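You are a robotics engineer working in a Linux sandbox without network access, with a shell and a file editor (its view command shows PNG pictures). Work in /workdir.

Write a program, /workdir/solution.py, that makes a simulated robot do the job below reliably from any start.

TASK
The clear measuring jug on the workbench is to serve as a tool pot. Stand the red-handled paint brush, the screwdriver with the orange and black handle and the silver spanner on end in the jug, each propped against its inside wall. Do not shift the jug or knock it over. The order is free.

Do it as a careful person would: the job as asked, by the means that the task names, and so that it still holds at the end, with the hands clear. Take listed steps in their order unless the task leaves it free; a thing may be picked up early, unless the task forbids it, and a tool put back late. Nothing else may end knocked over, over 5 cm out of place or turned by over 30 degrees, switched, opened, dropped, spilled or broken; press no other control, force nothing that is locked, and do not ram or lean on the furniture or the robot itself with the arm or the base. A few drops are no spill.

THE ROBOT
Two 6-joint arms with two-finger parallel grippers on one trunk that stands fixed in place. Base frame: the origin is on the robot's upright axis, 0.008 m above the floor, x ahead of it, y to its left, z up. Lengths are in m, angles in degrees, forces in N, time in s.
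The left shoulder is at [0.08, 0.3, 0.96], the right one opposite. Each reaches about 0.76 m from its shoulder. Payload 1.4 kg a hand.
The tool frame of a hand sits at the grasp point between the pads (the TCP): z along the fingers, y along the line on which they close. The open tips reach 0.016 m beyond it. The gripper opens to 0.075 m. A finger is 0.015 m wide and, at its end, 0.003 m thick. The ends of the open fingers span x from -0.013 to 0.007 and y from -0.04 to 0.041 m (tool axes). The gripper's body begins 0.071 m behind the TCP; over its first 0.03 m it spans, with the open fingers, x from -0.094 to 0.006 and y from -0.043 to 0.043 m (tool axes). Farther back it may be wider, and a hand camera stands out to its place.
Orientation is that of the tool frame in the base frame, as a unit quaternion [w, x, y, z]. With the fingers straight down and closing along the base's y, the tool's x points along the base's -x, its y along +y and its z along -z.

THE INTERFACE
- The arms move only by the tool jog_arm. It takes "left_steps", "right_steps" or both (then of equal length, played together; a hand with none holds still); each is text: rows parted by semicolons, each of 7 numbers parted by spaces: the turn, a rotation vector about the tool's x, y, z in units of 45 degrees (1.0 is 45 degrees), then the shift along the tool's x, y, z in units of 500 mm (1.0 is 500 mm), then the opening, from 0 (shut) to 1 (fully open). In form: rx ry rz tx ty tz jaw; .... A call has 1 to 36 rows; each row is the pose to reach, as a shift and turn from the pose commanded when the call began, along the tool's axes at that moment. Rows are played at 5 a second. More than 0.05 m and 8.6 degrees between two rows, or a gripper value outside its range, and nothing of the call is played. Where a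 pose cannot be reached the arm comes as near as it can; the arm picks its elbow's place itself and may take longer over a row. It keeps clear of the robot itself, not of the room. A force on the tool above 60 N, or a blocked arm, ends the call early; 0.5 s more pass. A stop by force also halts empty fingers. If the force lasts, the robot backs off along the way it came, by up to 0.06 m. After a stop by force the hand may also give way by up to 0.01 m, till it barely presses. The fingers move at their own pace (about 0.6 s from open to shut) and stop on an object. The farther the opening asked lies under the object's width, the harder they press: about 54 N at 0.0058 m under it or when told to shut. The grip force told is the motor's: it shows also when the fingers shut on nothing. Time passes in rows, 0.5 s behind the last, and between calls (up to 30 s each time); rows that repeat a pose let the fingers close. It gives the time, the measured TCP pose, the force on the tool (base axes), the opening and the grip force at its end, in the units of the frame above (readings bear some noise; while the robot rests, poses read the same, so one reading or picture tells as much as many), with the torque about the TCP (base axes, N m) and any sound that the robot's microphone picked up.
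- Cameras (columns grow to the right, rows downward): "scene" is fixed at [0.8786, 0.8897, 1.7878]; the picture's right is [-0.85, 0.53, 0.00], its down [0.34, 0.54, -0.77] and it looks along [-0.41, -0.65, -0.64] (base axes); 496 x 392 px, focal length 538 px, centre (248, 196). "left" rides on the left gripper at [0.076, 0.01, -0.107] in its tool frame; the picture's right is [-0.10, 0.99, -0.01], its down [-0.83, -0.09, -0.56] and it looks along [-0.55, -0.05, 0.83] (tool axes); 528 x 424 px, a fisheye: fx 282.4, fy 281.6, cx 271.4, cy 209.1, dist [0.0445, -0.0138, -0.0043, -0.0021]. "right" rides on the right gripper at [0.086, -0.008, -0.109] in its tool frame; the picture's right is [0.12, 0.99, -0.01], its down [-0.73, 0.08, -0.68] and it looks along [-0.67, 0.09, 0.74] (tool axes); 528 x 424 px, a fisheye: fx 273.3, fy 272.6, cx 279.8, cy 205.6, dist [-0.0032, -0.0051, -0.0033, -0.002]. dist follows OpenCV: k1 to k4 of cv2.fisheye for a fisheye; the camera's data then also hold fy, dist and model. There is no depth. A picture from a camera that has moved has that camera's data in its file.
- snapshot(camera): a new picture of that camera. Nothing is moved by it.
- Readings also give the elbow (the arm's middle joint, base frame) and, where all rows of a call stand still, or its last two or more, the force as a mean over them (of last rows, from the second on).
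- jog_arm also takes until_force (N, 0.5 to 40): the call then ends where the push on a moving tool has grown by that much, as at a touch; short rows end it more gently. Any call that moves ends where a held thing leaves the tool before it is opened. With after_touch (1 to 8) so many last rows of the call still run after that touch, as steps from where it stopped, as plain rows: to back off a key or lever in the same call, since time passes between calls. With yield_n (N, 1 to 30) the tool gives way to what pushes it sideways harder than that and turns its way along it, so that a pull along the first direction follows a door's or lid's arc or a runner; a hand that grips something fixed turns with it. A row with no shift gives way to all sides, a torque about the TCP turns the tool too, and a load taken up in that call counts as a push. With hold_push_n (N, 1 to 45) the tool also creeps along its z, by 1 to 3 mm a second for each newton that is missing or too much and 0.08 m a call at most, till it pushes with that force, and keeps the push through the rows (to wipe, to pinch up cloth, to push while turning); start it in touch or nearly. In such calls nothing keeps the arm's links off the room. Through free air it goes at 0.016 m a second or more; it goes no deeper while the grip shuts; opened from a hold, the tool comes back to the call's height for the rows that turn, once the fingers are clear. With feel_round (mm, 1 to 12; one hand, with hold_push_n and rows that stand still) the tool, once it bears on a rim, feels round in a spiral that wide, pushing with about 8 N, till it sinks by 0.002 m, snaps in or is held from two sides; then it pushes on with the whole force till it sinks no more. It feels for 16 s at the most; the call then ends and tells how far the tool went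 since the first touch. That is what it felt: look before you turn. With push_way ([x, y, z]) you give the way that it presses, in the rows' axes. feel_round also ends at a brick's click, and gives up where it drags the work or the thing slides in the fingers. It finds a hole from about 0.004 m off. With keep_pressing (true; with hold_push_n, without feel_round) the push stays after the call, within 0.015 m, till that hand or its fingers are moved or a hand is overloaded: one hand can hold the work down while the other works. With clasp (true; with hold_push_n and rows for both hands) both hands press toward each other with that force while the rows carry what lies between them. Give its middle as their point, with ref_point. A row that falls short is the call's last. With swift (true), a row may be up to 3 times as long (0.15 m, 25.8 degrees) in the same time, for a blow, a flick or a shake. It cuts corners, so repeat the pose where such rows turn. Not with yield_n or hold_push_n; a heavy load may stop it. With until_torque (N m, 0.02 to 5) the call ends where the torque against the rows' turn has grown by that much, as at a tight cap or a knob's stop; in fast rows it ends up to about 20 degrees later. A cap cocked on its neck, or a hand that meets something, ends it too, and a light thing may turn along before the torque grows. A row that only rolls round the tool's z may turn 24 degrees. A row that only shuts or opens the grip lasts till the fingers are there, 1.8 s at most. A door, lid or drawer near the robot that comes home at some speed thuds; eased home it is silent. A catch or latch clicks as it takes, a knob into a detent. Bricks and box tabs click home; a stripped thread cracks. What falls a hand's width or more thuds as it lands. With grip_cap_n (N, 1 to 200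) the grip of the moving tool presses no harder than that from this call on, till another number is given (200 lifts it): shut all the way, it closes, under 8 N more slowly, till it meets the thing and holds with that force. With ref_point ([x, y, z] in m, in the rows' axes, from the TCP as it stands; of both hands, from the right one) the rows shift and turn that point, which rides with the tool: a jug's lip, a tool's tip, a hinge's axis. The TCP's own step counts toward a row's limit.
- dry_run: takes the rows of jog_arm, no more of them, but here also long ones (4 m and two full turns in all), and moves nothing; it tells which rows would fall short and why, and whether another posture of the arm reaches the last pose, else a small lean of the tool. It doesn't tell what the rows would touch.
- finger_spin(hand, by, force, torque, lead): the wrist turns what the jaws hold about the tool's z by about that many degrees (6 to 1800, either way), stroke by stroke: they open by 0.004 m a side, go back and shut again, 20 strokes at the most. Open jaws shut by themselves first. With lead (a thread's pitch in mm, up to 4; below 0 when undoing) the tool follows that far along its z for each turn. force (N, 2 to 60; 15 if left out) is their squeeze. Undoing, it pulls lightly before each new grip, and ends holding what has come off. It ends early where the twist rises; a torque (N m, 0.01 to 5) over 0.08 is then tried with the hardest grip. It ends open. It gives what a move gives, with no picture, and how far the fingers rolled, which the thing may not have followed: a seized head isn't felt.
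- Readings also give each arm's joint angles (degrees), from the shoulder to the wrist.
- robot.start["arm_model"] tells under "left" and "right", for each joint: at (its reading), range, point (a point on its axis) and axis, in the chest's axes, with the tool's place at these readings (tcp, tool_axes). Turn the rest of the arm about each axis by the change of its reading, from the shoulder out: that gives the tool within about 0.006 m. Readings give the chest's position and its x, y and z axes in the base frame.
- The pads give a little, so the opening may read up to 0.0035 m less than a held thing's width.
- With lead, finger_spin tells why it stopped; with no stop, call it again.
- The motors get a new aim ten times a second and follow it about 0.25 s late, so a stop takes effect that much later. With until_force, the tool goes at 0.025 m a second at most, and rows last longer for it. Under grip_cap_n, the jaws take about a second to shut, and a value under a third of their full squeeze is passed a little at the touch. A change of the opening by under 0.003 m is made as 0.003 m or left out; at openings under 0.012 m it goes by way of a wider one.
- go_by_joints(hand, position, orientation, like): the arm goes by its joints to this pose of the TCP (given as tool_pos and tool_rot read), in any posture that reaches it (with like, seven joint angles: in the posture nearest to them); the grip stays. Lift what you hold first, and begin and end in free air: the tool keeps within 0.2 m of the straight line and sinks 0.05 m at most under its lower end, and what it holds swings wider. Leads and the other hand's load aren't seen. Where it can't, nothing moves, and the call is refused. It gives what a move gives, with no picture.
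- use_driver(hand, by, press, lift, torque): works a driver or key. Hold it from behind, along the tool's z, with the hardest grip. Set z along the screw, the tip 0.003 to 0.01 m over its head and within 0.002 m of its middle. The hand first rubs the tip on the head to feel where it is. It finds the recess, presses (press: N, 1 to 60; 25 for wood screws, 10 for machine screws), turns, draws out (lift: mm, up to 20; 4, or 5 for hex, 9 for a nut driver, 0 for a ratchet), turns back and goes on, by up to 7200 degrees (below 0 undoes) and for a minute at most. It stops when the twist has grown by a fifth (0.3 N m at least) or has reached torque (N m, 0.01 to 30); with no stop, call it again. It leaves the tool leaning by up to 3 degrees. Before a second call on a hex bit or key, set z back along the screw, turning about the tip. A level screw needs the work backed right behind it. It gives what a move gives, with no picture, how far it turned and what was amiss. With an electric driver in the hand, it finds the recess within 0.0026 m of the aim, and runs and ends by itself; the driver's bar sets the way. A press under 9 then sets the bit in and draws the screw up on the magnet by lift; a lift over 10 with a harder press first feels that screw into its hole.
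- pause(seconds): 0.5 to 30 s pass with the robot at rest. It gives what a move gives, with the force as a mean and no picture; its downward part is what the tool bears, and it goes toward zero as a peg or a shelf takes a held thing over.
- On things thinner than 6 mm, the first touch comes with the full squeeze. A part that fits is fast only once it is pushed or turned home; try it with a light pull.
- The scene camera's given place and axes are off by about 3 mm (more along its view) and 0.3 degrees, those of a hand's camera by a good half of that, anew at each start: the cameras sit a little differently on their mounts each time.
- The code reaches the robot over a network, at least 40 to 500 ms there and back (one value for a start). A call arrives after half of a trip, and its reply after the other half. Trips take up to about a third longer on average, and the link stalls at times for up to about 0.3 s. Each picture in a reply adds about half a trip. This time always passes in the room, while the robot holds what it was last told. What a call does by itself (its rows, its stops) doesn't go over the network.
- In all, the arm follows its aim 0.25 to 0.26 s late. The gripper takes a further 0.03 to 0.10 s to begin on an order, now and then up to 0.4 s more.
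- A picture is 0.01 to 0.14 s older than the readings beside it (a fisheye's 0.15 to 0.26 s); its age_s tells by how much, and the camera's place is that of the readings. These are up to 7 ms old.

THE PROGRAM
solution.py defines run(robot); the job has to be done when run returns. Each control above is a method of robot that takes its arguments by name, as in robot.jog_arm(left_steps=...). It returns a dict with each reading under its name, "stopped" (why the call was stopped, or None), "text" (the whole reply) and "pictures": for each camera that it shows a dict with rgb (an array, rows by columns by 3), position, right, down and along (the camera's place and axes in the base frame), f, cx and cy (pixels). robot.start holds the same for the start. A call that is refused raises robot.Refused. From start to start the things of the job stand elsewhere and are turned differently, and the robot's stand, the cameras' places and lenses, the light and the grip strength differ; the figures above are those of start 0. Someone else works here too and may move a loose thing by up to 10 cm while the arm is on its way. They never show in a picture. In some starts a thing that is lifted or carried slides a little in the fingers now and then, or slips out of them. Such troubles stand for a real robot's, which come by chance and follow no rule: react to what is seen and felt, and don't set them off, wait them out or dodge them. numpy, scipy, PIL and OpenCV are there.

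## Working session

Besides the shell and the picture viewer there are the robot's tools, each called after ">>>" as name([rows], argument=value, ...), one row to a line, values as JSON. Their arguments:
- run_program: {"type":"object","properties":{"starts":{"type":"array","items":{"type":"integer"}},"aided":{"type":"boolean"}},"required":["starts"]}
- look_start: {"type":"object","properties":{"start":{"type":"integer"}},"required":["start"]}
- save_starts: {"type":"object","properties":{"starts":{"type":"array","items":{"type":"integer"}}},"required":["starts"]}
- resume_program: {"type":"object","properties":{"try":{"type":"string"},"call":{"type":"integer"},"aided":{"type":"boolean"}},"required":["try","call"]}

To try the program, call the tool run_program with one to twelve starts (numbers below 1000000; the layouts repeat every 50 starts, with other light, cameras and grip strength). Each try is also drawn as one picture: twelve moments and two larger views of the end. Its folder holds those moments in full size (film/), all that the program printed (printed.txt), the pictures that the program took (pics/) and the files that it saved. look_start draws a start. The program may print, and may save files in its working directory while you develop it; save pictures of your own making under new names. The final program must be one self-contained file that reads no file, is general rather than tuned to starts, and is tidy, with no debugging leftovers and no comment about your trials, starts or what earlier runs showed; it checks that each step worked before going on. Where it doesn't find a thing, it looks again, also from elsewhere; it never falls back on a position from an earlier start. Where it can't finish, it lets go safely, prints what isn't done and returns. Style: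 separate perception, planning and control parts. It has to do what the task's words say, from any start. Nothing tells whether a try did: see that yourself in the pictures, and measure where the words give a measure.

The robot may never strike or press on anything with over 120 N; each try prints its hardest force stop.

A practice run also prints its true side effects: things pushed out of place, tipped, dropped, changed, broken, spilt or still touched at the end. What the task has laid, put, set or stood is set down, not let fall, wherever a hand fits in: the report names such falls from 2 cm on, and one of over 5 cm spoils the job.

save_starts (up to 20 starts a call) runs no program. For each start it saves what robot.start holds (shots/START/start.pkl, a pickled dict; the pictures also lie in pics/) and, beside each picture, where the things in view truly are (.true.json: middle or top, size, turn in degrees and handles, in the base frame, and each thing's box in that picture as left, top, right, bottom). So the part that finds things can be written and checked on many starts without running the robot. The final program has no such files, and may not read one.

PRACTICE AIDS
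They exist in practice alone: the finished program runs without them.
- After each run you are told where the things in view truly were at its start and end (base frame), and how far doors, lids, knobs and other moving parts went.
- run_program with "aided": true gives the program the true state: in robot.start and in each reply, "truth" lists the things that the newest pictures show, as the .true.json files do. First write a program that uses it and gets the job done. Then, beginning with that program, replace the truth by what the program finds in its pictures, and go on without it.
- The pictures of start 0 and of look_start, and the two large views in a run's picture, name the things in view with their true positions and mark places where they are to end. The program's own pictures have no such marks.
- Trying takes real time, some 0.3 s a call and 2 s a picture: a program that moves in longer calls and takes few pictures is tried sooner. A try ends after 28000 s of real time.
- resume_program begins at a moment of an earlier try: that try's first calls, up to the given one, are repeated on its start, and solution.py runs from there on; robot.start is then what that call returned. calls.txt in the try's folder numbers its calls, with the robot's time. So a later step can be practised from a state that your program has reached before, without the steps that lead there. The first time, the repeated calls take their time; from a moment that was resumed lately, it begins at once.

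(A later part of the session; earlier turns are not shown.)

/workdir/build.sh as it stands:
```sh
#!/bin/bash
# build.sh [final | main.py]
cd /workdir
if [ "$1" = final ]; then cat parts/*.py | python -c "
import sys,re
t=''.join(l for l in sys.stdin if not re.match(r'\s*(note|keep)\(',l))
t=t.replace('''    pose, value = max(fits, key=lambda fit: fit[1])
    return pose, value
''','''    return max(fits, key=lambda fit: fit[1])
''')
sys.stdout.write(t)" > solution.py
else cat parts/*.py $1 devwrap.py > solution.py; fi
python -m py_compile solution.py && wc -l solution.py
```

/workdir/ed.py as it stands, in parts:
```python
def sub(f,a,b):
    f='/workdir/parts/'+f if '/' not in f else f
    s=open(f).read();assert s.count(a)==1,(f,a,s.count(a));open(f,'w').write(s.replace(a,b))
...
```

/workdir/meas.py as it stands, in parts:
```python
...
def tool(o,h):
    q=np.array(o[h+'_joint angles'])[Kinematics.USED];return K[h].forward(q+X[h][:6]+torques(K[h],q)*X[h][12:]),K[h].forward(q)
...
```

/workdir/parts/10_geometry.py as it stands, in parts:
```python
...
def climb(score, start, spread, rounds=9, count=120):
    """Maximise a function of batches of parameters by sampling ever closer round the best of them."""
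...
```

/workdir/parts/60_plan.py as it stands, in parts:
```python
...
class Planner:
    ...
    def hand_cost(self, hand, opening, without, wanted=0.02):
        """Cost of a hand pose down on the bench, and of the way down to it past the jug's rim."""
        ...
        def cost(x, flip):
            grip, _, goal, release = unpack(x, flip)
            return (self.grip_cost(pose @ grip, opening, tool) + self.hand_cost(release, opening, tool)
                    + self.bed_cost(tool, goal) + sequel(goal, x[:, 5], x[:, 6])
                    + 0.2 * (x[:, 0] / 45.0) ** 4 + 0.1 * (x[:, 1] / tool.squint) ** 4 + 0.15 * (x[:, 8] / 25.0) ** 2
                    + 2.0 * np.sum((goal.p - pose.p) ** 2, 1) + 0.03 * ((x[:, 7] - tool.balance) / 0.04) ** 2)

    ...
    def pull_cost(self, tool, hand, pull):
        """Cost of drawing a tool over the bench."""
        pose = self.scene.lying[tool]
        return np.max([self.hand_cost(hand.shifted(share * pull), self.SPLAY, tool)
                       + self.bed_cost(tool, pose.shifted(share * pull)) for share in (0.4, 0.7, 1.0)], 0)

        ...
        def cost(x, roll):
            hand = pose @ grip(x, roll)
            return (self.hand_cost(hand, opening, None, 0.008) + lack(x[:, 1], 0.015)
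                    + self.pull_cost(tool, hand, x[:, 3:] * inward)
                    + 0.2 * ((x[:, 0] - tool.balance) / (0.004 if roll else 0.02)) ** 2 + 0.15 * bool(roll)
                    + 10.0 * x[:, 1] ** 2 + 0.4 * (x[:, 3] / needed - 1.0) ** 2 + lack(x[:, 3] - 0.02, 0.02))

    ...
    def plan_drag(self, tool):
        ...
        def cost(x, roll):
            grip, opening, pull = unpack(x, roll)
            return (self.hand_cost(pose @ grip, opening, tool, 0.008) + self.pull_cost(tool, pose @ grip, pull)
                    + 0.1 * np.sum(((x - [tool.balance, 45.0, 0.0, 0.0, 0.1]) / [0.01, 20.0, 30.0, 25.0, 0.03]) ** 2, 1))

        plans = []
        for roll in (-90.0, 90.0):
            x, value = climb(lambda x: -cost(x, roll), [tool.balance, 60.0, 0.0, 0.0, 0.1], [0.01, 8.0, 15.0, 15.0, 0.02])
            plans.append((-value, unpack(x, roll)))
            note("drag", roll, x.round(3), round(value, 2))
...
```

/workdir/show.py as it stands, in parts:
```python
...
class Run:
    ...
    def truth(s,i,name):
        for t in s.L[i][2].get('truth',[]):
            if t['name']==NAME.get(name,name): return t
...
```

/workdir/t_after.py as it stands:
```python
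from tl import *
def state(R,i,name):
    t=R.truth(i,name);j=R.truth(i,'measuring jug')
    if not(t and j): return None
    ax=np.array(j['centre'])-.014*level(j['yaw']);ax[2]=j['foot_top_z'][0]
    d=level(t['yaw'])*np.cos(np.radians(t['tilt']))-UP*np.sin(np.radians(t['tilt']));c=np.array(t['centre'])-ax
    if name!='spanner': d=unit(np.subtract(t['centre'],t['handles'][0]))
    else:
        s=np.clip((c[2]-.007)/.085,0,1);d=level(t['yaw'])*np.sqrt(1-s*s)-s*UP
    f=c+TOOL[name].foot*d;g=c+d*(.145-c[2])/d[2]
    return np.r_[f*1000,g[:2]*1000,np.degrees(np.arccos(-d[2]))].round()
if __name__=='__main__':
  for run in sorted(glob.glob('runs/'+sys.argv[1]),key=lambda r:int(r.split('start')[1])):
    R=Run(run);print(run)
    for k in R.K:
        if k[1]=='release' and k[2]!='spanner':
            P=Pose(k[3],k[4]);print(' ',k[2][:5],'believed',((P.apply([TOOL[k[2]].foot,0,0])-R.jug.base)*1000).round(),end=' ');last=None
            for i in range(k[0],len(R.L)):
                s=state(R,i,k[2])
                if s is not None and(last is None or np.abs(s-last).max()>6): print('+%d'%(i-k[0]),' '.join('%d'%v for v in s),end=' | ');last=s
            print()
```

View /workdir/runs/033_start46/film.png

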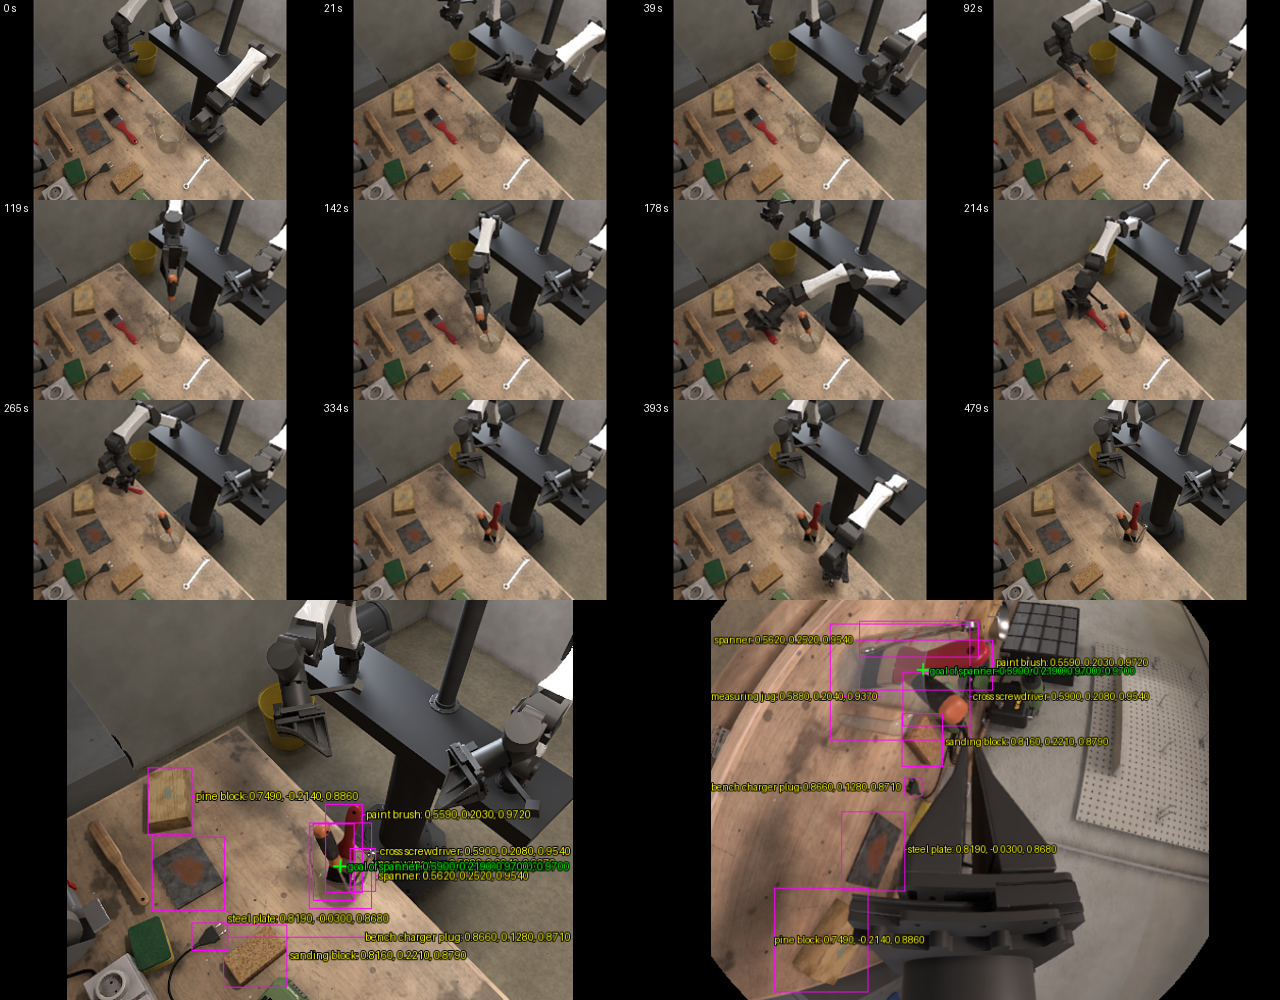

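```bash
cd /workdir && cat t_fin.py | head -40; python t_fin.py '033*'; for r in 46 96 146; do echo == $r; grep -E 'lying paint|sight paint|touch|Rake' runs/033_start$r/notes.txt | awk '!/plan/' | sed -n 2,16p | cut -c1-170; done
```

```text
# final state of each tool: foot (r, az), gate (r, az), lean; screwdriver also at release
from t_after import *
def fmt(s,name):
    if s is None: return '?'
    return 'f(%d,%d) g%d@%d L%d'%(s[0],s[1],np.hypot(s[3],s[4]),np.degrees(np.arctan2(s[4],s[3])),s[5])
for run in sorted(glob.glob('runs/'+sys.argv[1]),key=lambda r:int(r.split('start')[1])):
    R=Run(run);out=[]
    for k in R.K:
        if k[1]=='release':
            S=[s for s in (state(R,i,k[2]) for i in range(k[0],len(R.L))) if s is not None]
            if S: out.append(k[2][:2]+' '+('%s > %s > '%(fmt(S[0],k[2]),fmt(S[min(3,len(S)-1)],k[2])) if k[2]=='screwdriver' else 'L%d > '%S[0][5])+fmt(S[-1],k[2]))
    print(run[5:].replace('start',''),' | '.join(out))
033_46 sc f(-4,13) g28@-65 L17 > f(1,37) g36@-96 L27 > f(0,35) g37@-90 L26 | pa L14 > f(5,1) g48@-155 L21 | sp L12 > f(-17,20) g56@129 L12
033_96 sc f(2,14) g29@-51 L16 > f(11,38) g35@-101 L27 > f(9,36) g37@-88 L27 | pa L17 > f(18,8) g48@-157 L26 | sp L12 > f(-21,12) g54@137 L12
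033_146 sc f(-5,6) g30@-68 L15 > f(-1,38) g37@-96 L27 > f(-12,36) g38@-91 L27 | pa L14 > f(-12,-2) g49@-152 L15 | sp L12 > f(3,6) g54@19 L20
== 46
[97] touch [ 0.8  0.5  0.1 -0.6] off [ 0.2 -0.7  3. ]
[107] sight paint brush 0.65 [0.4 0.9] 0.2
[119] touch [ 7.1  7.4  4.1 -1.5 -1.9 -2.4] off [0.3 1.2 2.2]
[130] sight paint brush 0.92 [4.1 2.7] 0.2
[142] touch [ 4.8  3.8  3.1 -3.3 -3.4 -3.3] off [-1.1 -1.9  2.5]
[151] sight paint brush 0.87 [0.1 2.6] 0.0
[153] sight paint brush 0.76 [-1.4  0.2] 0.1
[161] touch [5.1 1.8 1.5 1.4] off [-1.7 -0.1 -0.4]
[162] sight paint brush 0.54 [-0.1 -1. ] 0.3
[174] touch [2.7 2.3 2.1 2. ] off [-1.5 -1.2 -1.2]
[179] sight paint brush 0.58 [4.7 1. ] 0.3
[181] sight paint brush 0.66 [ 1.  -0.3] 0.3
[191] touch [4.3 2.6 1.3 0.7 1.1] off [ 1.  -1.3 -0.7]
[192] sight paint brush 0.65 [0.  0.2] 0.1
[222] touch [7.5 3.  2.7 2.1 1.6 1.6 1.3 0.8] off [-1.1 -0.7  0.3]
== 96
[96] touch [ 1.5  0.3  0.  -0.1] off [-0.8  0.7  3.2]
[106] sight paint brush 0.53 [-1.1 -0.1] 0.6
[118] touch [ 1.5 -0.6 -1.2 -0.3 -1.5] off [-0.1  0.8  1.4]
[129] sight paint brush 0.83 [3.8 1.5] 0.4
[143] touch [10.   6.2  6.6  2.7 -2.5 -1.6 -2. ] off [0.4 0.9 4. ]
[152] sight paint brush 0.82 [1.8 0.9] 0.1
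[154] sight paint brush 0.73 [-2.   0.6] 0.3
[162] touch [5.3 3.5 2.3 1.9 1.3] off [-1.9  0.9 -0.8]
[163] sight paint brush 0.43 [-1.9 -2.1] 0.2
[176] sight paint brush 0.81 [-4.9 -0.5] 0.5
[178] sight paint brush -0.11 [ 8.  -2.8] 2.0
[186] sight paint brush 0.97 [ 3.4 -0.5] 1.8
[188] sight paint brush 0.89 [ 0.3 -0.5] 0.3
[200] touch [ 4.9  3.4  0.6  0.2 -0.  -0.2 -0.5 -0.7] off [-0.2  0.6  0.4]
[201] sight paint brush 0.69 [-0.5 -0.1] 0.1
== 146
[99] touch [9.  1.4 1.7 0.6] off [-0.3  0.4  2.1]
[109] sight paint brush 0.61 [3.  0.1] 0.3
[120] touch [3.8 2.2 1.4 1.2] off [ 1.2 -0.9 -1. ]
[131] sight paint brush 0.96 [2.  3.3] 0.2
[141] touch [ 7.9  1.8 -2.1 -2.5 -2.7] off [-0.3 -0.8  2.4]
[150] sight paint brush 0.93 [-0.5  1.2] 1.3
[152] sight paint brush 0.86 [ 0.4 -0.9] 0.4
[160] touch [8.3 3.1 1.6 1.6 1.4] off [-1.2  0.6 -1. ]
[161] sight paint brush 0.64 [-1.3 -1. ] 0.6
[172] touch [3.7 2.2 1.7 1.5] off [-0.7 -1.6 -1.2]
[177] sight paint brush 0.78 [2.  0.9] 0.4
[179] sight paint brush 0.8 [ 1.2 -0.1] 0.1
[187] touch [0.8 0.6 0.2 0.1] off [ 0.3  0.8 -0.1]
[188] sight paint brush 0.73 [0.2 0.4] 0.1
[217] touch [10.8 11.4  6.8  6.7  3.6  3.3  2.7] off [-2.8  0.1 -0.5]
```

```bash
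cd /workdir && awk 'length>120' parts/*.py; python - <<'E'
from ed import *
sub('60_plan.py','''            return (self.hand_cost(pose @ grip, opening, tool, 0.008) + self.pull_cost(tool, pose @ grip, pull)
                    + 0.1 * np.sum(((x - [tool.balance, 45.0, 0.0, 0.0, 0.1]) / [0.01, 20.0, 30.0, 25.0, 0.03]) ** 2, 1))

        plans = []
        for roll in (-90.0, 90.0):
            x, value = climb(lambda x: -cost(x, roll), [tool.balance, 60.0, 0.0, 0.0, 0.1], [0.01, 8.0, 15.0, 15.0, 0.02])
''','''            oddness = (x - [tool.balance, 45.0, 0.0, 0.0, 0.1]) / [0.01, 20.0, 30.0, 25.0, 0.03]
            return (self.hand_cost(pose @ grip, opening, tool, 0.008) + self.pull_cost(tool, pose @ grip, pull)
                    + 0.1 * np.sum(oddness ** 2, 1))

        plans, start = [], [tool.balance, 60.0, 0.0, 0.0, 0.1]
        for roll in (-90.0, 90.0):
            x, value = climb(lambda x: -cost(x, roll), start, [0.01, 8.0, 15.0, 15.0, 0.02])
''')
E
awk 'length>120' parts/*.py; ./build.sh; cp -r parts parts_v8
```

```text
    note("held", tool.name, (x * [1000, 1000, 1000, 1, 1, 1000, 1000]).round(1), round(value, 2), crispness(tool, own.hand @ seats(x[None]), own))
                    + 0.1 * np.sum(((x - [tool.balance, 45.0, 0.0, 0.0, 0.1]) / [0.01, 20.0, 30.0, 25.0, 0.03]) ** 2, 1))
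            x, value = climb(lambda x: -cost(x, roll), [tool.balance, 60.0, 0.0, 0.0, 0.1], [0.01, 8.0, 15.0, 15.0, 0.02])
            note(self.side, len(batch), self.pose.p, "lag", (1000 * (batch[-1].p - self.reading.p)).round(1), "F", reply[self.side + "_ft_force"], "w", self.opening, reply["stopped"] or "", *[v for k, v in reply.items() if "reach" in k or "sound" in k])
        note("sight", tool.name, round(value, 2), (1000 * known.local(pose.p)[:2]).round(1), pose.gap(known)[1].round(1))
    note("held", tool.name, (x * [1000, 1000, 1000, 1, 1, 1000, 1000]).round(1), round(value, 2), crispness(tool, own.hand @ seats(x[None]), own))
            note(self.side, len(batch), self.pose.p, "lag", (1000 * (batch[-1].p - self.reading.p)).round(1), "F", reply[self.side + "_ft_force"], "w", self.opening, reply["stopped"] or "", *[v for k, v in reply.items() if "reach" in k or "sound" in k])
        note("sight", tool.name, round(value, 2), (1000 * known.local(pose.p)[:2]).round(1), pose.gap(known)[1].round(1))
1805 solution.py
```

>>> run_program(starts=[253,271,277,289,293,286,276,298], aided=true)

```text
start 253: the program ran to its end; ended at 428 s after 298 calls; force stops 0; side effects: none; picture: runs/034_start253/film.png
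truly, at the start (base frame, m): paint brush middle [0.683, -0.218, 0.86], turned 93.0 degrees; measuring jug middle [0.641, 0.039, 0.924], turned -45.0 degrees; cross screwdriver middle [0.543, -0.182, 0.867], turned 43.0 degrees; spanner middle [0.559, 0.238, 0.855], turned -43.0 degrees; thick screw middle [0.724, 0.269, 0.855], turned -9.0 degrees; thick screw middle [0.763, 0.294, 0.855], turned -56.0 degrees; thick screw middle [0.811, 0.3, 0.855], turned -19.0 degrees; right workbench drawer middle [0.768, -0.194, 0.711], slid to 0.0 (shut 0.0, open 0.515); steel plate middle [0.805, -0.185, 0.855], turned -79.0 degrees; middle workbench drawer middle [0.791, 0.269, 0.711], slid to 0.0 (shut 0.0, open 0.515); pine block middle [0.814, -0.404, 0.873], turned -93.0 degrees; right started screw middle [0.816, 0.458, 0.908], slid to 0.0 (shut 0.0, open 0.022)
truly, at the end (base frame, m): paint brush middle [0.609, 0.018, 0.961], turned 52.0 degrees; measuring jug middle [0.641, 0.039, 0.924], turned -45.0 degrees; cross screwdriver middle [0.652, 0.035, 0.955], turned 147.0 degrees; spanner middle [0.599, 0.082, 0.939], turned -57.0 degrees; thick screw middle [0.724, 0.269, 0.855], turned -9.0 degrees; steel plate middle [0.805, -0.185, 0.855], turned -79.0 degrees; bench charger plug middle [0.835, -0.049, 0.858], turned -93.0 degrees; sanding block middle [0.815, 0.032, 0.866], turned -3.0 degrees; thick screw middle [0.763, 0.294, 0.855], turned -56.0 degrees; thick screw middle [0.811, 0.3, 0.855], turned -19.0 degrees; driver chuck middle [0.863, 0.332, 1.041], turned to 0.0 degrees (shut 0.0, open 360.0)
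truly, parts that move: right workbench drawer slides from 0 (shut) to 515 (open) mm: 0 at the start, 0 to 0 on the way, 0 at the end; middle workbench drawer slides from 0 (shut) to 515 (open) mm: 0 at the start, 0 to 0 on the way, 0 at the end; right started screw slides from 0 (shut) to 22 (open) mm: 0 at the start, 0 to 0 on the way, 0 at the end; driver chuck turns from 0 (shut) to 360 (open) degrees: 0 at the start, 0 to 0 on the way, 0 at the end; driver trigger slides from 0 (shut) to 7 (open) mm: -0 at the start, -0 to -0 on the way, -0 at the end; middle started screw slides from 0 (shut) to 22 (open) mm: 0 at the start, 0 to 0 on the way, 0 at the end; driver pack gauge button slides from 0 (shut) to 2 (open) mm: -0 at the start, -0 to -0 on the way, -0 at the end; bench grinder switch turns from -7 (shut) to 7 (open) degrees: -7 at the start, -7 to -7 on the way, -7 at the end
All three tools stand in the jug

start 271: the program ran to its end; ended at 442 s after 310 calls; force stops 0; side effects: none; picture: runs/034_start271/film.png
truly, at the start (base frame, m): paint brush middle [0.664, -0.179, 0.864], turned -82.0 degrees; measuring jug middle [0.536, 0.122, 0.928], turned -122.0 degrees; cross screwdriver middle [0.537, -0.232, 0.871], turned -42.0 degrees; spanner middle [0.656, 0.284, 0.86], turned -78.0 degrees; thick screw middle [0.681, 0.399, 0.859], turned 3.0 degrees; thick screw middle [0.698, 0.463, 0.859], turned -33.0 degrees; middle workbench drawer middle [0.729, 0.383, 0.716], slid to 0.0 (shut 0.0, open 0.515); pine block middle [0.779, -0.318, 0.878], turned -82.0 degrees; sanding block middle [0.774, 0.15, 0.871], turned 2.0 degrees; bench battery charger middle [0.807, 0.267, 0.881], turned -80.0 degrees; steel plate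 middle [0.757, -0.059, 0.86], turned -64.0 degrees; right started screw middle [0.737, 0.574, 0.913], slid to 0.0 (shut 0.0, open 0.022); driver chuck middle [0.777, 0.456, 1.046], turned to 0.0 degrees (shut 0.0, open 360.0); bench charger plug middle [0.782, 0.08, 0.863], turned -80.0 degrees; right workbench drawer middle [0.748, -0.08, 0.716], slid to 0.0 (shut 0.0, open 0.515)
truly, at the end (base frame, m): paint brush middle [0.525, 0.098, 0.967], turned 61.0 degrees; measuring jug middle [0.536, 0.122, 0.928], turned -122.0 degrees; cross screwdriver middle [0.568, 0.135, 0.96], turned 179.0 degrees; spanner middle [0.518, 0.164, 0.945], turned -53.0 degrees; steel plate middle [0.757, -0.059, 0.86], turned -64.0 degrees; bench charger plug middle [0.782, 0.08, 0.863], turned -80.0 degrees; thick screw middle [0.681, 0.399, 0.859], turned 3.0 degrees; sanding block middle [0.774, 0.15, 0.871], turned 2.0 degrees
truly, parts that move: middle workbench drawer slides from 0 (shut) to 515 (open) mm: 0 at the start, 0 to 0 on the way, 0 at the end; right started screw slides from 0 (shut) to 22 (open) mm: 0 at the start, 0 to 0 on the way, 0 at the end; driver chuck turns from 0 (shut) to 360 (open) degrees: 0 at the start, 0 to 0 on the way, 0 at the end; right workbench drawer slides from 0 (shut) to 515 (open) mm: 0 at the start, 0 to 0 on the way, 0 at the end; driver trigger slides from 0 (shut) to 7 (open) mm: -0 at the start, -0 to -0 on the way, -0 at the end; driver pack gauge button slides from 0 (shut) to 2 (open) mm: -0 at the start, -0 to -0 on the way, -0 at the end; bench grinder wheels turns from 0 (shut) to 180 (open) degrees: 0 at the start, 0 to 0 on the way, 0 at the end; bench grinder switch turns from -7 (shut) to 7 (open) degrees: -7 at the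 start, -7 to -7 on the way, -7 at the end
All three tools stand in the jug

start 277: the program ran to its end; ended at 484 s after 325 calls; force stops 0; side effects: none; picture: runs/034_start277/film.png
truly, at the start (base frame, m): paint brush middle [0.639, -0.272, 0.862], turned 83.0 degrees; measuring jug middle [0.624, 0.001, 0.926], turned 176.0 degrees; cross screwdriver middle [0.551, -0.187, 0.869], turned 57.0 degrees; spanner middle [0.639, 0.23, 0.857], turned -113.0 degrees; thick screw middle [0.747, 0.365, 0.857], turned -26.0 degrees; pine block middle [0.742, -0.384, 0.875], turned -103.0 degrees; thick screw middle [0.747, 0.208, 0.857], turned 25.0 degrees; right workbench drawer middle [0.732, -0.186, 0.713], slid to 0.0 (shut 0.0, open 0.515); steel plate middle [0.775, -0.156, 0.857], turned -106.0 degrees; middle workbench drawer middle [0.781, 0.275, 0.713], slid to 0.0 (shut 0.0, open 0.515); thick screw middle [0.829, 0.281, 0.857], turned -50.0 degrees
truly, at the end (base frame, m): paint brush middle [0.63, -0.042, 0.966], turned 72.0 degrees; measuring jug middle [0.624, 0.001, 0.926], turned 176.0 degrees; cross screwdriver middle [0.649, 0.002, 0.943], turned 173.0 degrees; spanner middle [0.62, 0.032, 0.942], turned -70.0 degrees; steel plate middle [0.775, -0.156, 0.857], turned -106.0 degrees; bench charger plug middle [0.779, -0.03, 0.86], turned -94.0 degrees; pine block middle [0.742, -0.384, 0.875], turned -103.0 degrees; thick screw middle [0.747, 0.208, 0.857], turned 25.0 degrees; sanding block middle [0.792, 0.038, 0.868], turned -6.0 degrees; bench battery charger middle [0.841, 0.148, 0.878], turned -88.0 degrees; sponge middle [0.913, -0.125, 0.87]
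truly, parts that move: right workbench drawer slides from 0 (shut) to 515 (open) mm: 0 at the start, 0 to 0 on the way, 0 at the end; middle workbench drawer slides from 0 (shut) to 515 (open) mm: 0 at the start, 0 to 0 on the way, 0 at the end; driver chuck turns from 0 (shut) to 360 (open) degrees: 0 at the start, 0 to 0 on the way, 0 at the end; right started screw slides from 0 (shut) to 22 (open) mm: 0 at the start, 0 to 0 on the way, 0 at the end; driver trigger slides from 0 (shut) to 7 (open) mm: -0 at the start, -0 to -0 on the way, -0 at the end; middle started screw slides from 0 (shut) to 22 (open) mm: 0 at the start, 0 to 0 on the way, 0 at the end; driver pack gauge button slides from 0 (shut) to 2 (open) mm: -0 at the start, -0 to -0 on the way, -0 at the end; bench grinder switch turns from -7 (shut) to 7 (open) degrees: -7 at the start, -7 to -7 on the way, -7 at the end
All three tools stand in the jug

start 289: the program ran to its end; ended at 357 s after 254 calls; force stops 0; side effects: none; picture: runs/034_start289/film.png
truly, at the start (base frame, m): paint brush middle [0.669, -0.158, 0.863], turned 123.0 degrees; measuring jug middle [0.575, 0.053, 0.927], turned -10.0 degrees; cross screwdriver middle [0.532, -0.238, 0.87], turned 85.0 degrees; spanner middle [0.495, 0.283, 0.858], turned 69.0 degrees; thick screw middle [0.643, 0.393, 0.858], turned -14.0 degrees; thick screw middle [0.675, 0.338, 0.858], turned 16.0 degrees; thick screw middle [0.732, 0.42, 0.858], turned -61.0 degrees; middle workbench drawer middle [0.709, 0.361, 0.715], slid to 0.0 (shut 0.0, open 0.515); right started screw middle [0.702, 0.552, 0.911], slid to 0.0 (shut 0.0, open 0.022); bench battery charger middle [0.796, 0.251, 0.88], turned -75.0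 degrees; pine block middle [0.81, -0.333, 0.877], turned -92.0 degrees; sanding block middle [0.772, 0.132, 0.87], turned 7.0 degrees; driver chuck middle [0.788, 0.365, 1.045], turned to 0.0 degrees (shut 0.0, open 360.0); middle started screw middle [0.694, 0.621, 0.911], slid to 0.0 (shut 0.0, open 0.022)
truly, at the end (base frame, m): paint brush middle [0.557, 0.014, 0.966], turned 80.0 degrees; measuring jug middle [0.574, 0.053, 0.927], turned -10.0 degrees; cross screwdriver middle [0.563, 0.055, 0.949], turned -167.0 degrees; spanner middle [0.531, 0.081, 0.943], turned -52.0 degrees; steel plate middle [0.793, -0.07, 0.859], turned -96.0 degrees; thick screw middle [0.675, 0.338, 0.858], turned 16.0 degrees; bench charger plug middle [0.783, 0.048, 0.862], turned -88.0 degrees; thick screw middle [0.643, 0.393, 0.858], turned -14.0 degrees; sanding block middle [0.772, 0.132, 0.87], turned 7.0 degrees
truly, parts that move: middle workbench drawer slides from 0 (shut) to 515 (open) mm: 0 at the start, 0 to 0 on the way, 0 at the end; right started screw slides from 0 (shut) to 22 (open) mm: 0 at the start, 0 to 0 on the way, 0 at the end; driver chuck turns from 0 (shut) to 360 (open) degrees: 0 at the start, 0 to 0 on the way, 0 at the end; middle started screw slides from 0 (shut) to 22 (open) mm: 0 at the start, 0 to 0 on the way, 0 at the end; driver trigger slides from 0 (shut) to 7 (open) mm: -0 at the start, -0 to -0 on the way, -0 at the end; driver pack gauge button slides from 0 (shut) to 2 (open) mm: -0 at the start, -0 to -0 on the way, -0 at the end; right workbench drawer slides from 0 (shut) to 515 (open) mm: 0 at the start, 0 to 0 on the way, 0 at the end; bench grinder switch turns from -7 (shut) to 7 (open) degrees: -7 at the start, -7 to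 -7 on the way, -7 at the end
All three tools stand in the jug

start 293: the program ran to its end; ended at 563 s after 395 calls; force stops 0; side effects: none; picture: runs/034_start293/film.png
truly, at the start (base frame, m): paint brush middle [0.641, -0.141, 0.868], turned -74.0 degrees; measuring jug middle [0.585, 0.106, 0.932], turned 27.0 degrees; cross screwdriver middle [0.52, -0.229, 0.875], turned -90.0 degrees; spanner middle [0.712, 0.237, 0.864], turned -163.0 degrees; thick screw middle [0.768, 0.317, 0.863], turned -6.0 degrees; thick screw middle [0.778, 0.413, 0.863], turned 2.0 degrees; pine block middle [0.786, -0.286, 0.882], turned -101.0 degrees; sanding block middle [0.795, 0.114, 0.875], turned 2.0 degrees
truly, at the end (base frame, m): paint brush middle [0.551, 0.085, 0.96], turned 48.0 degrees; measuring jug middle [0.585, 0.107, 0.932], turned 27.0 degrees; cross screwdriver middle [0.583, 0.093, 0.953], turned 101.0 degrees; spanner middle [0.535, 0.122, 0.95], turned -50.0 degrees; steel plate middle [0.822, -0.091, 0.864], turned -94.0 degrees; sanding block middle [0.795, 0.114, 0.875], turned 2.0 degrees; pine block middle [0.786, -0.286, 0.882], turned -101.0 degrees
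truly, parts that move: driver chuck turns from 0 (shut) to 360 (open) degrees: 0 at the start, 0 to 0 on the way, 0 at the end; driver trigger slides from 0 (shut) to 7 (open) mm: -0 at the start, -0 to -0 on the way, -0 at the end; right workbench drawer slides from 0 (shut) to 515 (open) mm: 0 at the start, 0 to 0 on the way, 0 at the end; bench grinder switch turns from -7 (shut) to 7 (open) degrees: -7 at the start, -7 to -7 on the way, -7 at the end; bench grinder wheels turns from 0 (shut) to 180 (open) degrees: 0 at the start, 0 to 0 on the way, 0 at the end; middle workbench drawer slides from 0 (shut) to 515 (open) mm: 0 at the start, 0 to 0 on the way, 0 at the end; driver pack gauge button slides from 0 (shut) to 2 (open) mm: -0 at the start, -0 to -0 on the way, -0 at the end; right started screw slides from 0 (shut) to 22 (open) mm: 0 at the start, 0 to 0 on the way, 0 at the end
paint brush: the right arm was stopped (stopped in row 5 (right hand): the held thing left the tool; the commanded pose is now the measured one)
All three tools stand in the jug

start 286: the program ran to its end; ended at 698 s after 389 calls; force stops 0; side effects: none; picture: runs/034_start286/film.png
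truly, at the start (base frame, m): paint brush middle [0.56, -0.399, 0.861], turned 112.0 degrees; measuring jug middle [0.535, -0.124, 0.925], turned -139.0 degrees; cross screwdriver middle [0.402, -0.405, 0.868], turned -93.0 degrees; spanner middle [0.583, 0.127, 0.856], turned -74.0 degrees; thick screw middle [0.633, 0.206, 0.856], turned 77.0 degrees; thick screw middle [0.651, 0.296, 0.856], turned -97.0 degrees; thick screw middle [0.701, 0.177, 0.856], turned -33.0 degrees; middle workbench drawer middle [0.688, 0.177, 0.713], slid to 0.0 (shut 0.0, open 0.515); left started screw middle [0.721, 0.505, 0.909], slid to 0.0 (shut 0.0, open 0.022); driver chuck middle [0.765, 0.243, 1.043], turned to 0.0 degrees (shut 0.0, open 360.0); bench battery charger middle [0.755, 0.053, 0.878], turned -85.0 degrees; driver trigger middle [0.817, 0.199, 0.999], slid to -0.0 (shut 0.0, open 0.007)
truly, at the end (base frame, m): paint brush middle [0.545, -0.139, 0.962], turned 72.0 degrees; measuring jug middle [0.541, -0.11, 0.925], turned -150.0 degrees; cross screwdriver middle [0.558, -0.089, 0.945], turned -166.0 degrees; spanner middle [0.523, -0.077, 0.941], turned -56.0 degrees; steel plate middle [0.659, -0.302, 0.857], turned -52.0 degrees; sanding block middle [0.692, -0.069, 0.868], turned 13.0 degrees; bench charger plug middle [0.731, -0.141, 0.86], turned -93.0 degrees; thick screw middle [0.633, 0.206, 0.856], turned 77.0 degrees; pine block middle [0.683, -0.504, 0.875], turned -93.0 degrees; bench battery charger middle [0.755, 0.053, 0.878], turned -85.0 degrees
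truly, parts that move: middle workbench drawer slides from 0 (shut) to 515 (open) mm: 0 at the start, 0 to 0 on the way, 0 at the end; left started screw slides from 0 (shut) to 22 (open) mm: 0 at the start, 0 to 0 on the way, 0 at the end; driver chuck turns from 0 (shut) to 360 (open) degrees: 0 at the start, 0 to 0 on the way, 0 at the end; driver trigger slides from 0 (shut) to 7 (open) mm: -0 at the start, -0 to -0 on the way, -0 at the end; right started screw slides from 0 (shut) to 22 (open) mm: 0 at the start, 0 to 0 on the way, 0 at the end; middle started screw slides from 0 (shut) to 22 (open) mm: 0 at the start, 0 to 0 on the way, 0 at the end; driver pack gauge button slides from 0 (shut) to 2 (open) mm: -0 at the start, -0 to -0 on the way, -0 at the end; right workbench drawer slides from 0 (shut) to 515 (open) mm: 0 at the start, 0 to 0 on the way, 0 at the end
paint brush: the right arm was stopped (stopped in row 9 (right hand): the held thing left the tool; the commanded pose is now the measured one)
paint brush: the jug is not in its place
paint brush: the jug is not in its place
paint brush: the right arm was stopped (stopped in row 9 (right hand): the held thing left the tool; the commanded pose is now the measured one)
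All three tools stand in the jug

start 276: the program ran to its end; ended at 297 s after 210 calls; force stops 0; side effects: none; picture: runs/034_start276/film.png
truly, at the start (base frame, m): paint brush middle [0.608, -0.123, 0.859], turned 86.0 degrees; measuring jug middle [0.5, 0.135, 0.923], turned -89.0 degrees; cross screwdriver middle [0.465, -0.171, 0.866], turned -77.0 degrees; spanner middle [0.51, 0.448, 0.854], turned -31.0 degrees; thick screw middle [0.581, 0.464, 0.853], turned -22.0 degrees; sanding block middle [0.652, 0.222, 0.865], turned -10.0 degrees; pine block middle [0.717, -0.241, 0.872], turned -105.0 degrees; bench battery charger middle [0.723, 0.336, 0.875], turned -76.0 degrees; middle workbench drawer middle [0.638, 0.447, 0.71], slid to 0.0 (shut 0.0, open 0.515); thick screw middle [0.654, 0.512, 0.853], turned -47.0 degrees; bench charger plug middle [0.712, 0.133, 0.857], turned -81.0 degrees; driver chuck middle [0.73, 0.477, 1.04], turned to 0.0 degrees (shut 0.0, open 360.0); right started screw middle [0.634, 0.638, 0.907], slid to 0.0 (shut 0.0, open 0.022); steel plate middle [0.725, -0.033, 0.854], turned -86.0 degrees; right workbench drawer middle [0.687, -0.013, 0.71], slid to 0.0 (shut 0.0, open 0.515)
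truly, at the end (base frame, m): paint brush middle [0.491, 0.11, 0.962], turned 67.0 degrees; measuring jug middle [0.5, 0.135, 0.923], turned -90.0 degrees; cross screwdriver middle [0.525, 0.152, 0.954], turned -169.0 degrees; spanner middle [0.47, 0.174, 0.939], turned -52.0 degrees; sanding block middle [0.652, 0.222, 0.865], turned -10.0 degrees; steel plate middle [0.725, -0.033, 0.854], turned -86.0 degrees; thick screw middle [0.581, 0.464, 0.853], turned -22.0 degrees; bench charger plug middle [0.712, 0.133, 0.857], turned -81.0 degrees
truly, parts that move: middle workbench drawer slides from 0 (shut) to 515 (open) mm: 0 at the start, 0 to 0 on the way, 0 at the end; driver chuck turns from 0 (shut) to 360 (open) degrees: 0 at the start, 0 to 0 on the way, 0 at the end; right started screw slides from 0 (shut) to 22 (open) mm: 0 at the start, 0 to 0 on the way, 0 at the end; right workbench drawer slides from 0 (shut) to 515 (open) mm: 0 at the start, 0 to 0 on the way, 0 at the end; driver trigger slides from 0 (shut) to 7 (open) mm: -0 at the start, -0 to -0 on the way, -0 at the end; driver pack gauge button slides from 0 (shut) to 2 (open) mm: -0 at the start, -0 to -0 on the way, -0 at the end; bench grinder switch turns from -7 (shut) to 7 (open) degrees: -7 at the start, -7 to -7 on the way, -7 at the end; bench grinder wheels turns from 0 (shut) to 180 (open) degrees: 0 at the start, 0 to 0 on the way, 0 at the end
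All three tools stand in the jug

start 298: the program ran to its end; ended at 335 s after 229 calls; force stops 0; side effects: none; picture: runs/034_start298/film.png
truly, at the start (base frame, m): paint brush middle [0.539, -0.286, 0.871], turned -92.0 degrees; measuring jug middle [0.474, -0.009, 0.935], turned -37.0 degrees; cross screwdriver middle [0.422, -0.221, 0.878], turned -68.0 degrees; spanner middle [0.522, 0.139, 0.866], turned 8.0 degrees; thick screw middle [0.645, 0.275, 0.865], turned -42.0 degrees; thick screw middle [0.635, 0.222, 0.865], turned -16.0 degrees; thick screw middle [0.664, 0.143, 0.865], turned 51.0 degrees; pine block middle [0.612, -0.476, 0.884], turned -113.0 degrees; right started screw middle [0.722, 0.397, 0.919], slid to 0.0 (shut 0.0, open 0.022); middle workbench drawer middle [0.686, 0.21, 0.722], slid to 0.0 (shut 0.0, open 0.515); driver chuck middle [0.712, 0.215, 1.052], turned to 0.0 degrees (shut 0.0, open 360.0); middle started screw middle [0.73, 0.467, 0.919], slid to 0.0 (shut 0.0, open 0.022); driver trigger middle [0.779, 0.226, 1.008], slid to -0.0 (shut 0.0, open 0.007); driver battery pack middle [0.798, 0.23, 0.882], turned 100.0 degrees; bench battery charger middle [0.745, 0.083, 0.887], turned -88.0 degrees; left started screw middle [0.738, 0.536, 0.919], slid to 0.0 (shut 0.0, open 0.022)
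truly, at the end (base frame, m): paint brush middle [0.46, -0.032, 0.968], turned 75.0 degrees; measuring jug middle [0.474, -0.009, 0.935], turned -37.0 degrees; cross screwdriver middle [0.47, -0.004, 0.954], turned 160.0 degrees; spanner middle [0.449, 0.039, 0.951], turned -75.0 degrees; steel plate middle [0.656, -0.238, 0.866], turned -95.0 degrees; sanding block middle [0.695, -0.027, 0.877], turned -6.0 degrees; thick screw middle [0.635, 0.222, 0.865], turned -16.0 degrees; thick screw middle [0.664, 0.143, 0.865], turned 51.0 degrees; driver chuck middle [0.712, 0.215, 1.052], turned to 0.0 degrees (shut 0.0, open 360.0)
truly, parts that move: right started screw slides from 0 (shut) to 22 (open) mm: 0 at the start, 0 to 0 on the way, 0 at the end; middle workbench drawer slides from 0 (shut) to 515 (open) mm: 0 at the start, 0 to 0 on the way, 0 at the end; driver chuck turns from 0 (shut) to 360 (open) degrees: 0 at the start, 0 to 0 on the way, 0 at the end; middle started screw slides from 0 (shut) to 22 (open) mm: 0 at the start, 0 to 0 on the way, 0 at the end; driver trigger slides from 0 (shut) to 7 (open) mm: -0 at the start, -0 to -0 on the way, -0 at the end; left started screw slides from 0 (shut) to 22 (open) mm: 0 at the start, 0 to 0 on the way, 0 at the end; right workbench drawer slides from 0 (shut) to 515 (open) mm: 0 at the start, 0 to 0 on the way, 0 at the end; driver pack gauge button slides from 0 (shut) to 2 (open) mm: -0 at the start, -0 to -0 on the way, -0 at the end
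All three tools stand in the jug
```

```bash
cd /workdir && cat > t_jug.py <<'E'
from show import *
for run in sorted(glob.glob('runs/'+sys.argv[1])):
    R=Run(run);last=None;o=[]
    for i in range(len(R.L)):
        t=R.truth(i,'measuring jug')
        if t and (t['centre'],t['yaw'])!=last: last=(t['centre'],t['yaw']);o.append('%d:%s %d'%(i,t['centre'][:2],t['yaw']))
    print(run,*o)
E
python t_jug.py 034_start286; grep -nE 'SETBACK|stand |held|jug moved|standing|lying' runs/034_start286/notes.txt | cut -c1-220 | head -70
```

```text
runs/034_start286 0:[0.535, -0.124] -139 91:[0.534, -0.124] -139 180:[0.546, -0.112] -144 181:[0.549, -0.111] -146 183:[0.544, -0.112] -147 221:[0.544, -0.113] -147 227:[0.547, -0.11] -149 229:[0.543, -0.111] -149 292:[0.542, -0.11] -150 300:[0.541, -0.109] -150 385:[0.541, -0.11] -150
36:[50] jug moved [-2.1 -0.9  0. ] 0.62
56:[66] jug moved [-2.5 -1.   0. ] 0.62
57:[66] stand screwdriver [  -0.003   -0.       0.009   -0.006   -0.001   -0.001    5.01  -130.399] [0. 0. 0. 0. 0. 0. 0. 0.] [0. 0. 0. 0. 0. 0. 0. 0.]
61:[68] jug moved [-1.2 -1.8  0. ] 0.65
62:[69] held screwdriver [ 1.3  1.5 -4.  -4.1  0.5  0.4  1.3] 0.55 [0.2972]
66:[72] jug moved [-1.7 -1.6  0. ] 0.66
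67:[73] held screwdriver [-0.2 -0.2  0.3 -0.1  0.4  0.2  1.2] 0.57 [0.2928]
72:[77] jug moved [-1.  -1.8  0. ] 0.63
73:[78] held screwdriver [ 0.2  0.2 -0.1  0.  -0.3 -0.7  1.1] 0.55 [0.2927]
76:[80] jug moved [-1.1 -1.5  0. ] 0.64
77:[81] held screwdriver [-0.1  0.1  0.2  0.  -0.  -0.2  2. ] 0.48 [0.3006]
93:[96] standing screwdriver [-0.045 -0.021  0.036  0.028 34.013  0.002] [ 0.61  0.3   0.26  0.08 -0.08]
95:[97] jug moved [-3.1 -1.6  0. ] 0.61
132:[126] jug moved [-2.9 -1.9  0. ] 0.61
151:[142] right 10 [ 0.4802 -0.4714  0.9211] lag [-1.7 -0.2  7.7] F [0.6, 0.0, 0.2] w 0.0 stopped in row 9 (right hand): the held thing left the tool; the commanded pose is now the measured one
152:[143] SETBACK paint brush the right arm was stopped (stopped in row 9 (right hand): the held thing left the tool; the commanded pose is now the measured one)
159:[148] jug moved [-2.5 -1.4  0. ] 0.59
180:[165] jug moved [-2.5 -0.9  0. ] 0.62
181:[165] stand paint brush [  -0.008   -0.006   -0.013   -0.017   -0.047   -0.067 -136.036 -135.812] [0.   0.02 0.   0.   0.   0.19 0.   0.  ] [0.01 0.38 0.01 0.01 0.   0.15 0.   0.  ]
185:[167] jug moved [-1.8 -1.5  0. ] 0.6
186:[168] held paint brush [ 0.1  0.8 -0.1 -1.   0.4 -0.   2.4] 0.6 [0.3278]
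192:[173] jug moved [-2.2 -1.4  0. ] 0.6
193:[174] held paint brush [ 0.2 -0.  -0.1 -0.4  0.  -0.4  2.2] 0.61 [0.3313]
198:[178] jug moved [-2.3 -1.4  0. ] 0.59
199:[179] held paint brush [ 0.9  0.5 -2.4 -0.1 -0.8  0.9  0.1] 0.58 [0.3115]
203:[182] jug moved [12.2 10.9  0. ] 0.47
205:[183] SETBACK paint brush the jug is not in its place
223:[198] jug moved [9.  9.3 0. ] 0.58
241:[213] jug moved [8.8 9.3 0. ] 0.57
242:[213] stand paint brush [  -0.008   -0.006   -0.013   -0.017   -0.047   -0.067 -136.036 -135.812] [0.   0.02 0.   0.   0.   0.19 0.   0.  ] [0.01 0.38 0.01 0.01 0.   0.15 0.   0.  ]
246:[215] jug moved [9.3 9.1 0. ] 0.56
247:[216] held paint brush [ 0.8  1.2 -1.7  1.9 -0.1 -0.   0.7] 0.59 [0.3232]
251:[219] jug moved [8.4 9.2 0. ] 0.51
252:[220] held paint brush [ 0.2  0.  -0.4 -0.7 -0.   0.5  0.4] 0.62 [0.3299]
257:[224] jug moved [7.2 9.2 0. ] 0.5
258:[225] held paint brush [ 0.2  0.  -0.1 -0.3 -0.   1.1  0.5] 0.61 [0.3195]
262:[228] jug moved [12.4 10.   0. ] 0.45
264:[229] SETBACK paint brush the jug is not in its place
285:[246] jug moved [ 8.7 11.9  0. ] 0.69
317:[271] jug moved [ 2.3 -1.8  0. ] 0.69
318:[271] stand spanner [ -0.017   0.009  -0.022   0.02    0.094   0.081 133.298 131.397] [0.   0.02 0.   0.   0.17 0.   0.   0.  ] [0.05 0.01 0.06 0.   0.   0.03 0.   0.  ]
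322:[273] jug moved [ 2.6 -2.1  0. ] 0.67
323:[274] held spanner [0.3 0.  1.7 0.  0.9 0.3 0.5] 0.48 [0.2601]
328:[278] jug moved [ 2.6 -1.9  0. ] 0.66
329:[279] held spanner [-0.1  0.   0.  -0.1  0.  -0.3 -0.3] 0.51 [0.2682]
335:[284] jug moved [ 2.5 -1.9  0. ] 0.65
336:[285] held spanner [ 0.9  0.2 -1.1  0.1 -0.1  0.5 -0.3] 0.46 [0.2621]
342:[290] jug moved [ 3.1 -1.9  0. ] 0.6
343:[291] held spanner [-2.1  0.1  2.4 -0.4 -0.3  2.8 -6.4] 0.4 [0.2421]
362:[309] standing screwdriver [-0.047 -0.009  0.042  0.022 15.502  0.002] [0.56 0.55 0.12 0.2  0.55]
363:[309] standing spanner [ -0.022  -0.002  -0.038   0.036 127.777  -0.001] [0.13 0.18 0.11 0.12 0.15]
364:[309] standing spanner [  0.002   0.038  -0.042   0.027 150.318  -0.001] [0.37 0.36 0.18 0.25 0.35]
366:[310] jug moved [-1.  -1.4  0. ] 0.56
385:[326] right 10 [ 0.461  -0.4518  0.916 ] lag [ 1.9  0.7 12.3] F [0.5, -0.4, 0.2] w 0.0 stopped in row 9 (right hand): the held thing left the tool; the commanded pose is now the measured one
386:[327] SETBACK paint brush the right arm was stopped (stopped in row 9 (right hand): the held thing left the tool; the commanded pose is now the measured one)
393:[332] jug moved [-0.3 -2.1  0. ] 0.55
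414:[349] jug moved [-0.8 -0.4  0. ] 0.55
415:[349] stand paint brush [  -0.005   -0.019   -0.009   -0.023   -0.092   -0.08  -110.303 -116.05 ] [0.   0.07 0.07 0.   0.   0.02 0.   0.05] [0.   0.23 0.22 0.01 0.   0.03 0.   0.01]
420:[352] jug moved [-1.  -1.4  0. ] 0.57
421:[353] held paint brush [-0.5  0.9 -0.3 -3.8  0.8  0.7  1. ] 0.66 [0.3436]
422:[353] stand paint brush [  -0.006   -0.019   -0.01    -0.023   -0.105   -0.058 -109.823 -114.812] [0.   0.05 0.06 0.   0.   0.01 0.   0.03] [0.   0.21 0.24 0.01 0.   0.03 0.   0.  ]
426:[355] jug moved [-0.6 -0.7  0. ] 0.56
427:[356] held paint brush [-0.   0.1  0.3 -0.7 -0.1  1.2  0.7] 0.65 [0.3236]
432:[360] jug moved [-0.9 -0.6  0. ] 0.55
433:[361] held paint brush [ 0.4 -0.1 -0.7  0.7  0.1  0.8  0.2] 0.65 [0.3289]
438:[365] jug moved [-1.1 -1.5  0. ] 0.52
439:[366] held paint brush [ 0.   0.  -0.  -0.4 -0.   1.2  0.6] 0.68 [0.3334]
445:[371] jug moved [-1.3 -0.3  0. ] 0.49
446:[372] held paint brush [-0.6 -0.1  0.6  0.7  0.1  1.1  2.5] 0.64 [0.3187]
464:[389] standing screwdriver [-0.046 -0.006  0.042  0.022 12.997  0.002] [0.54 0.55 0.2  0.07 0.55]
```

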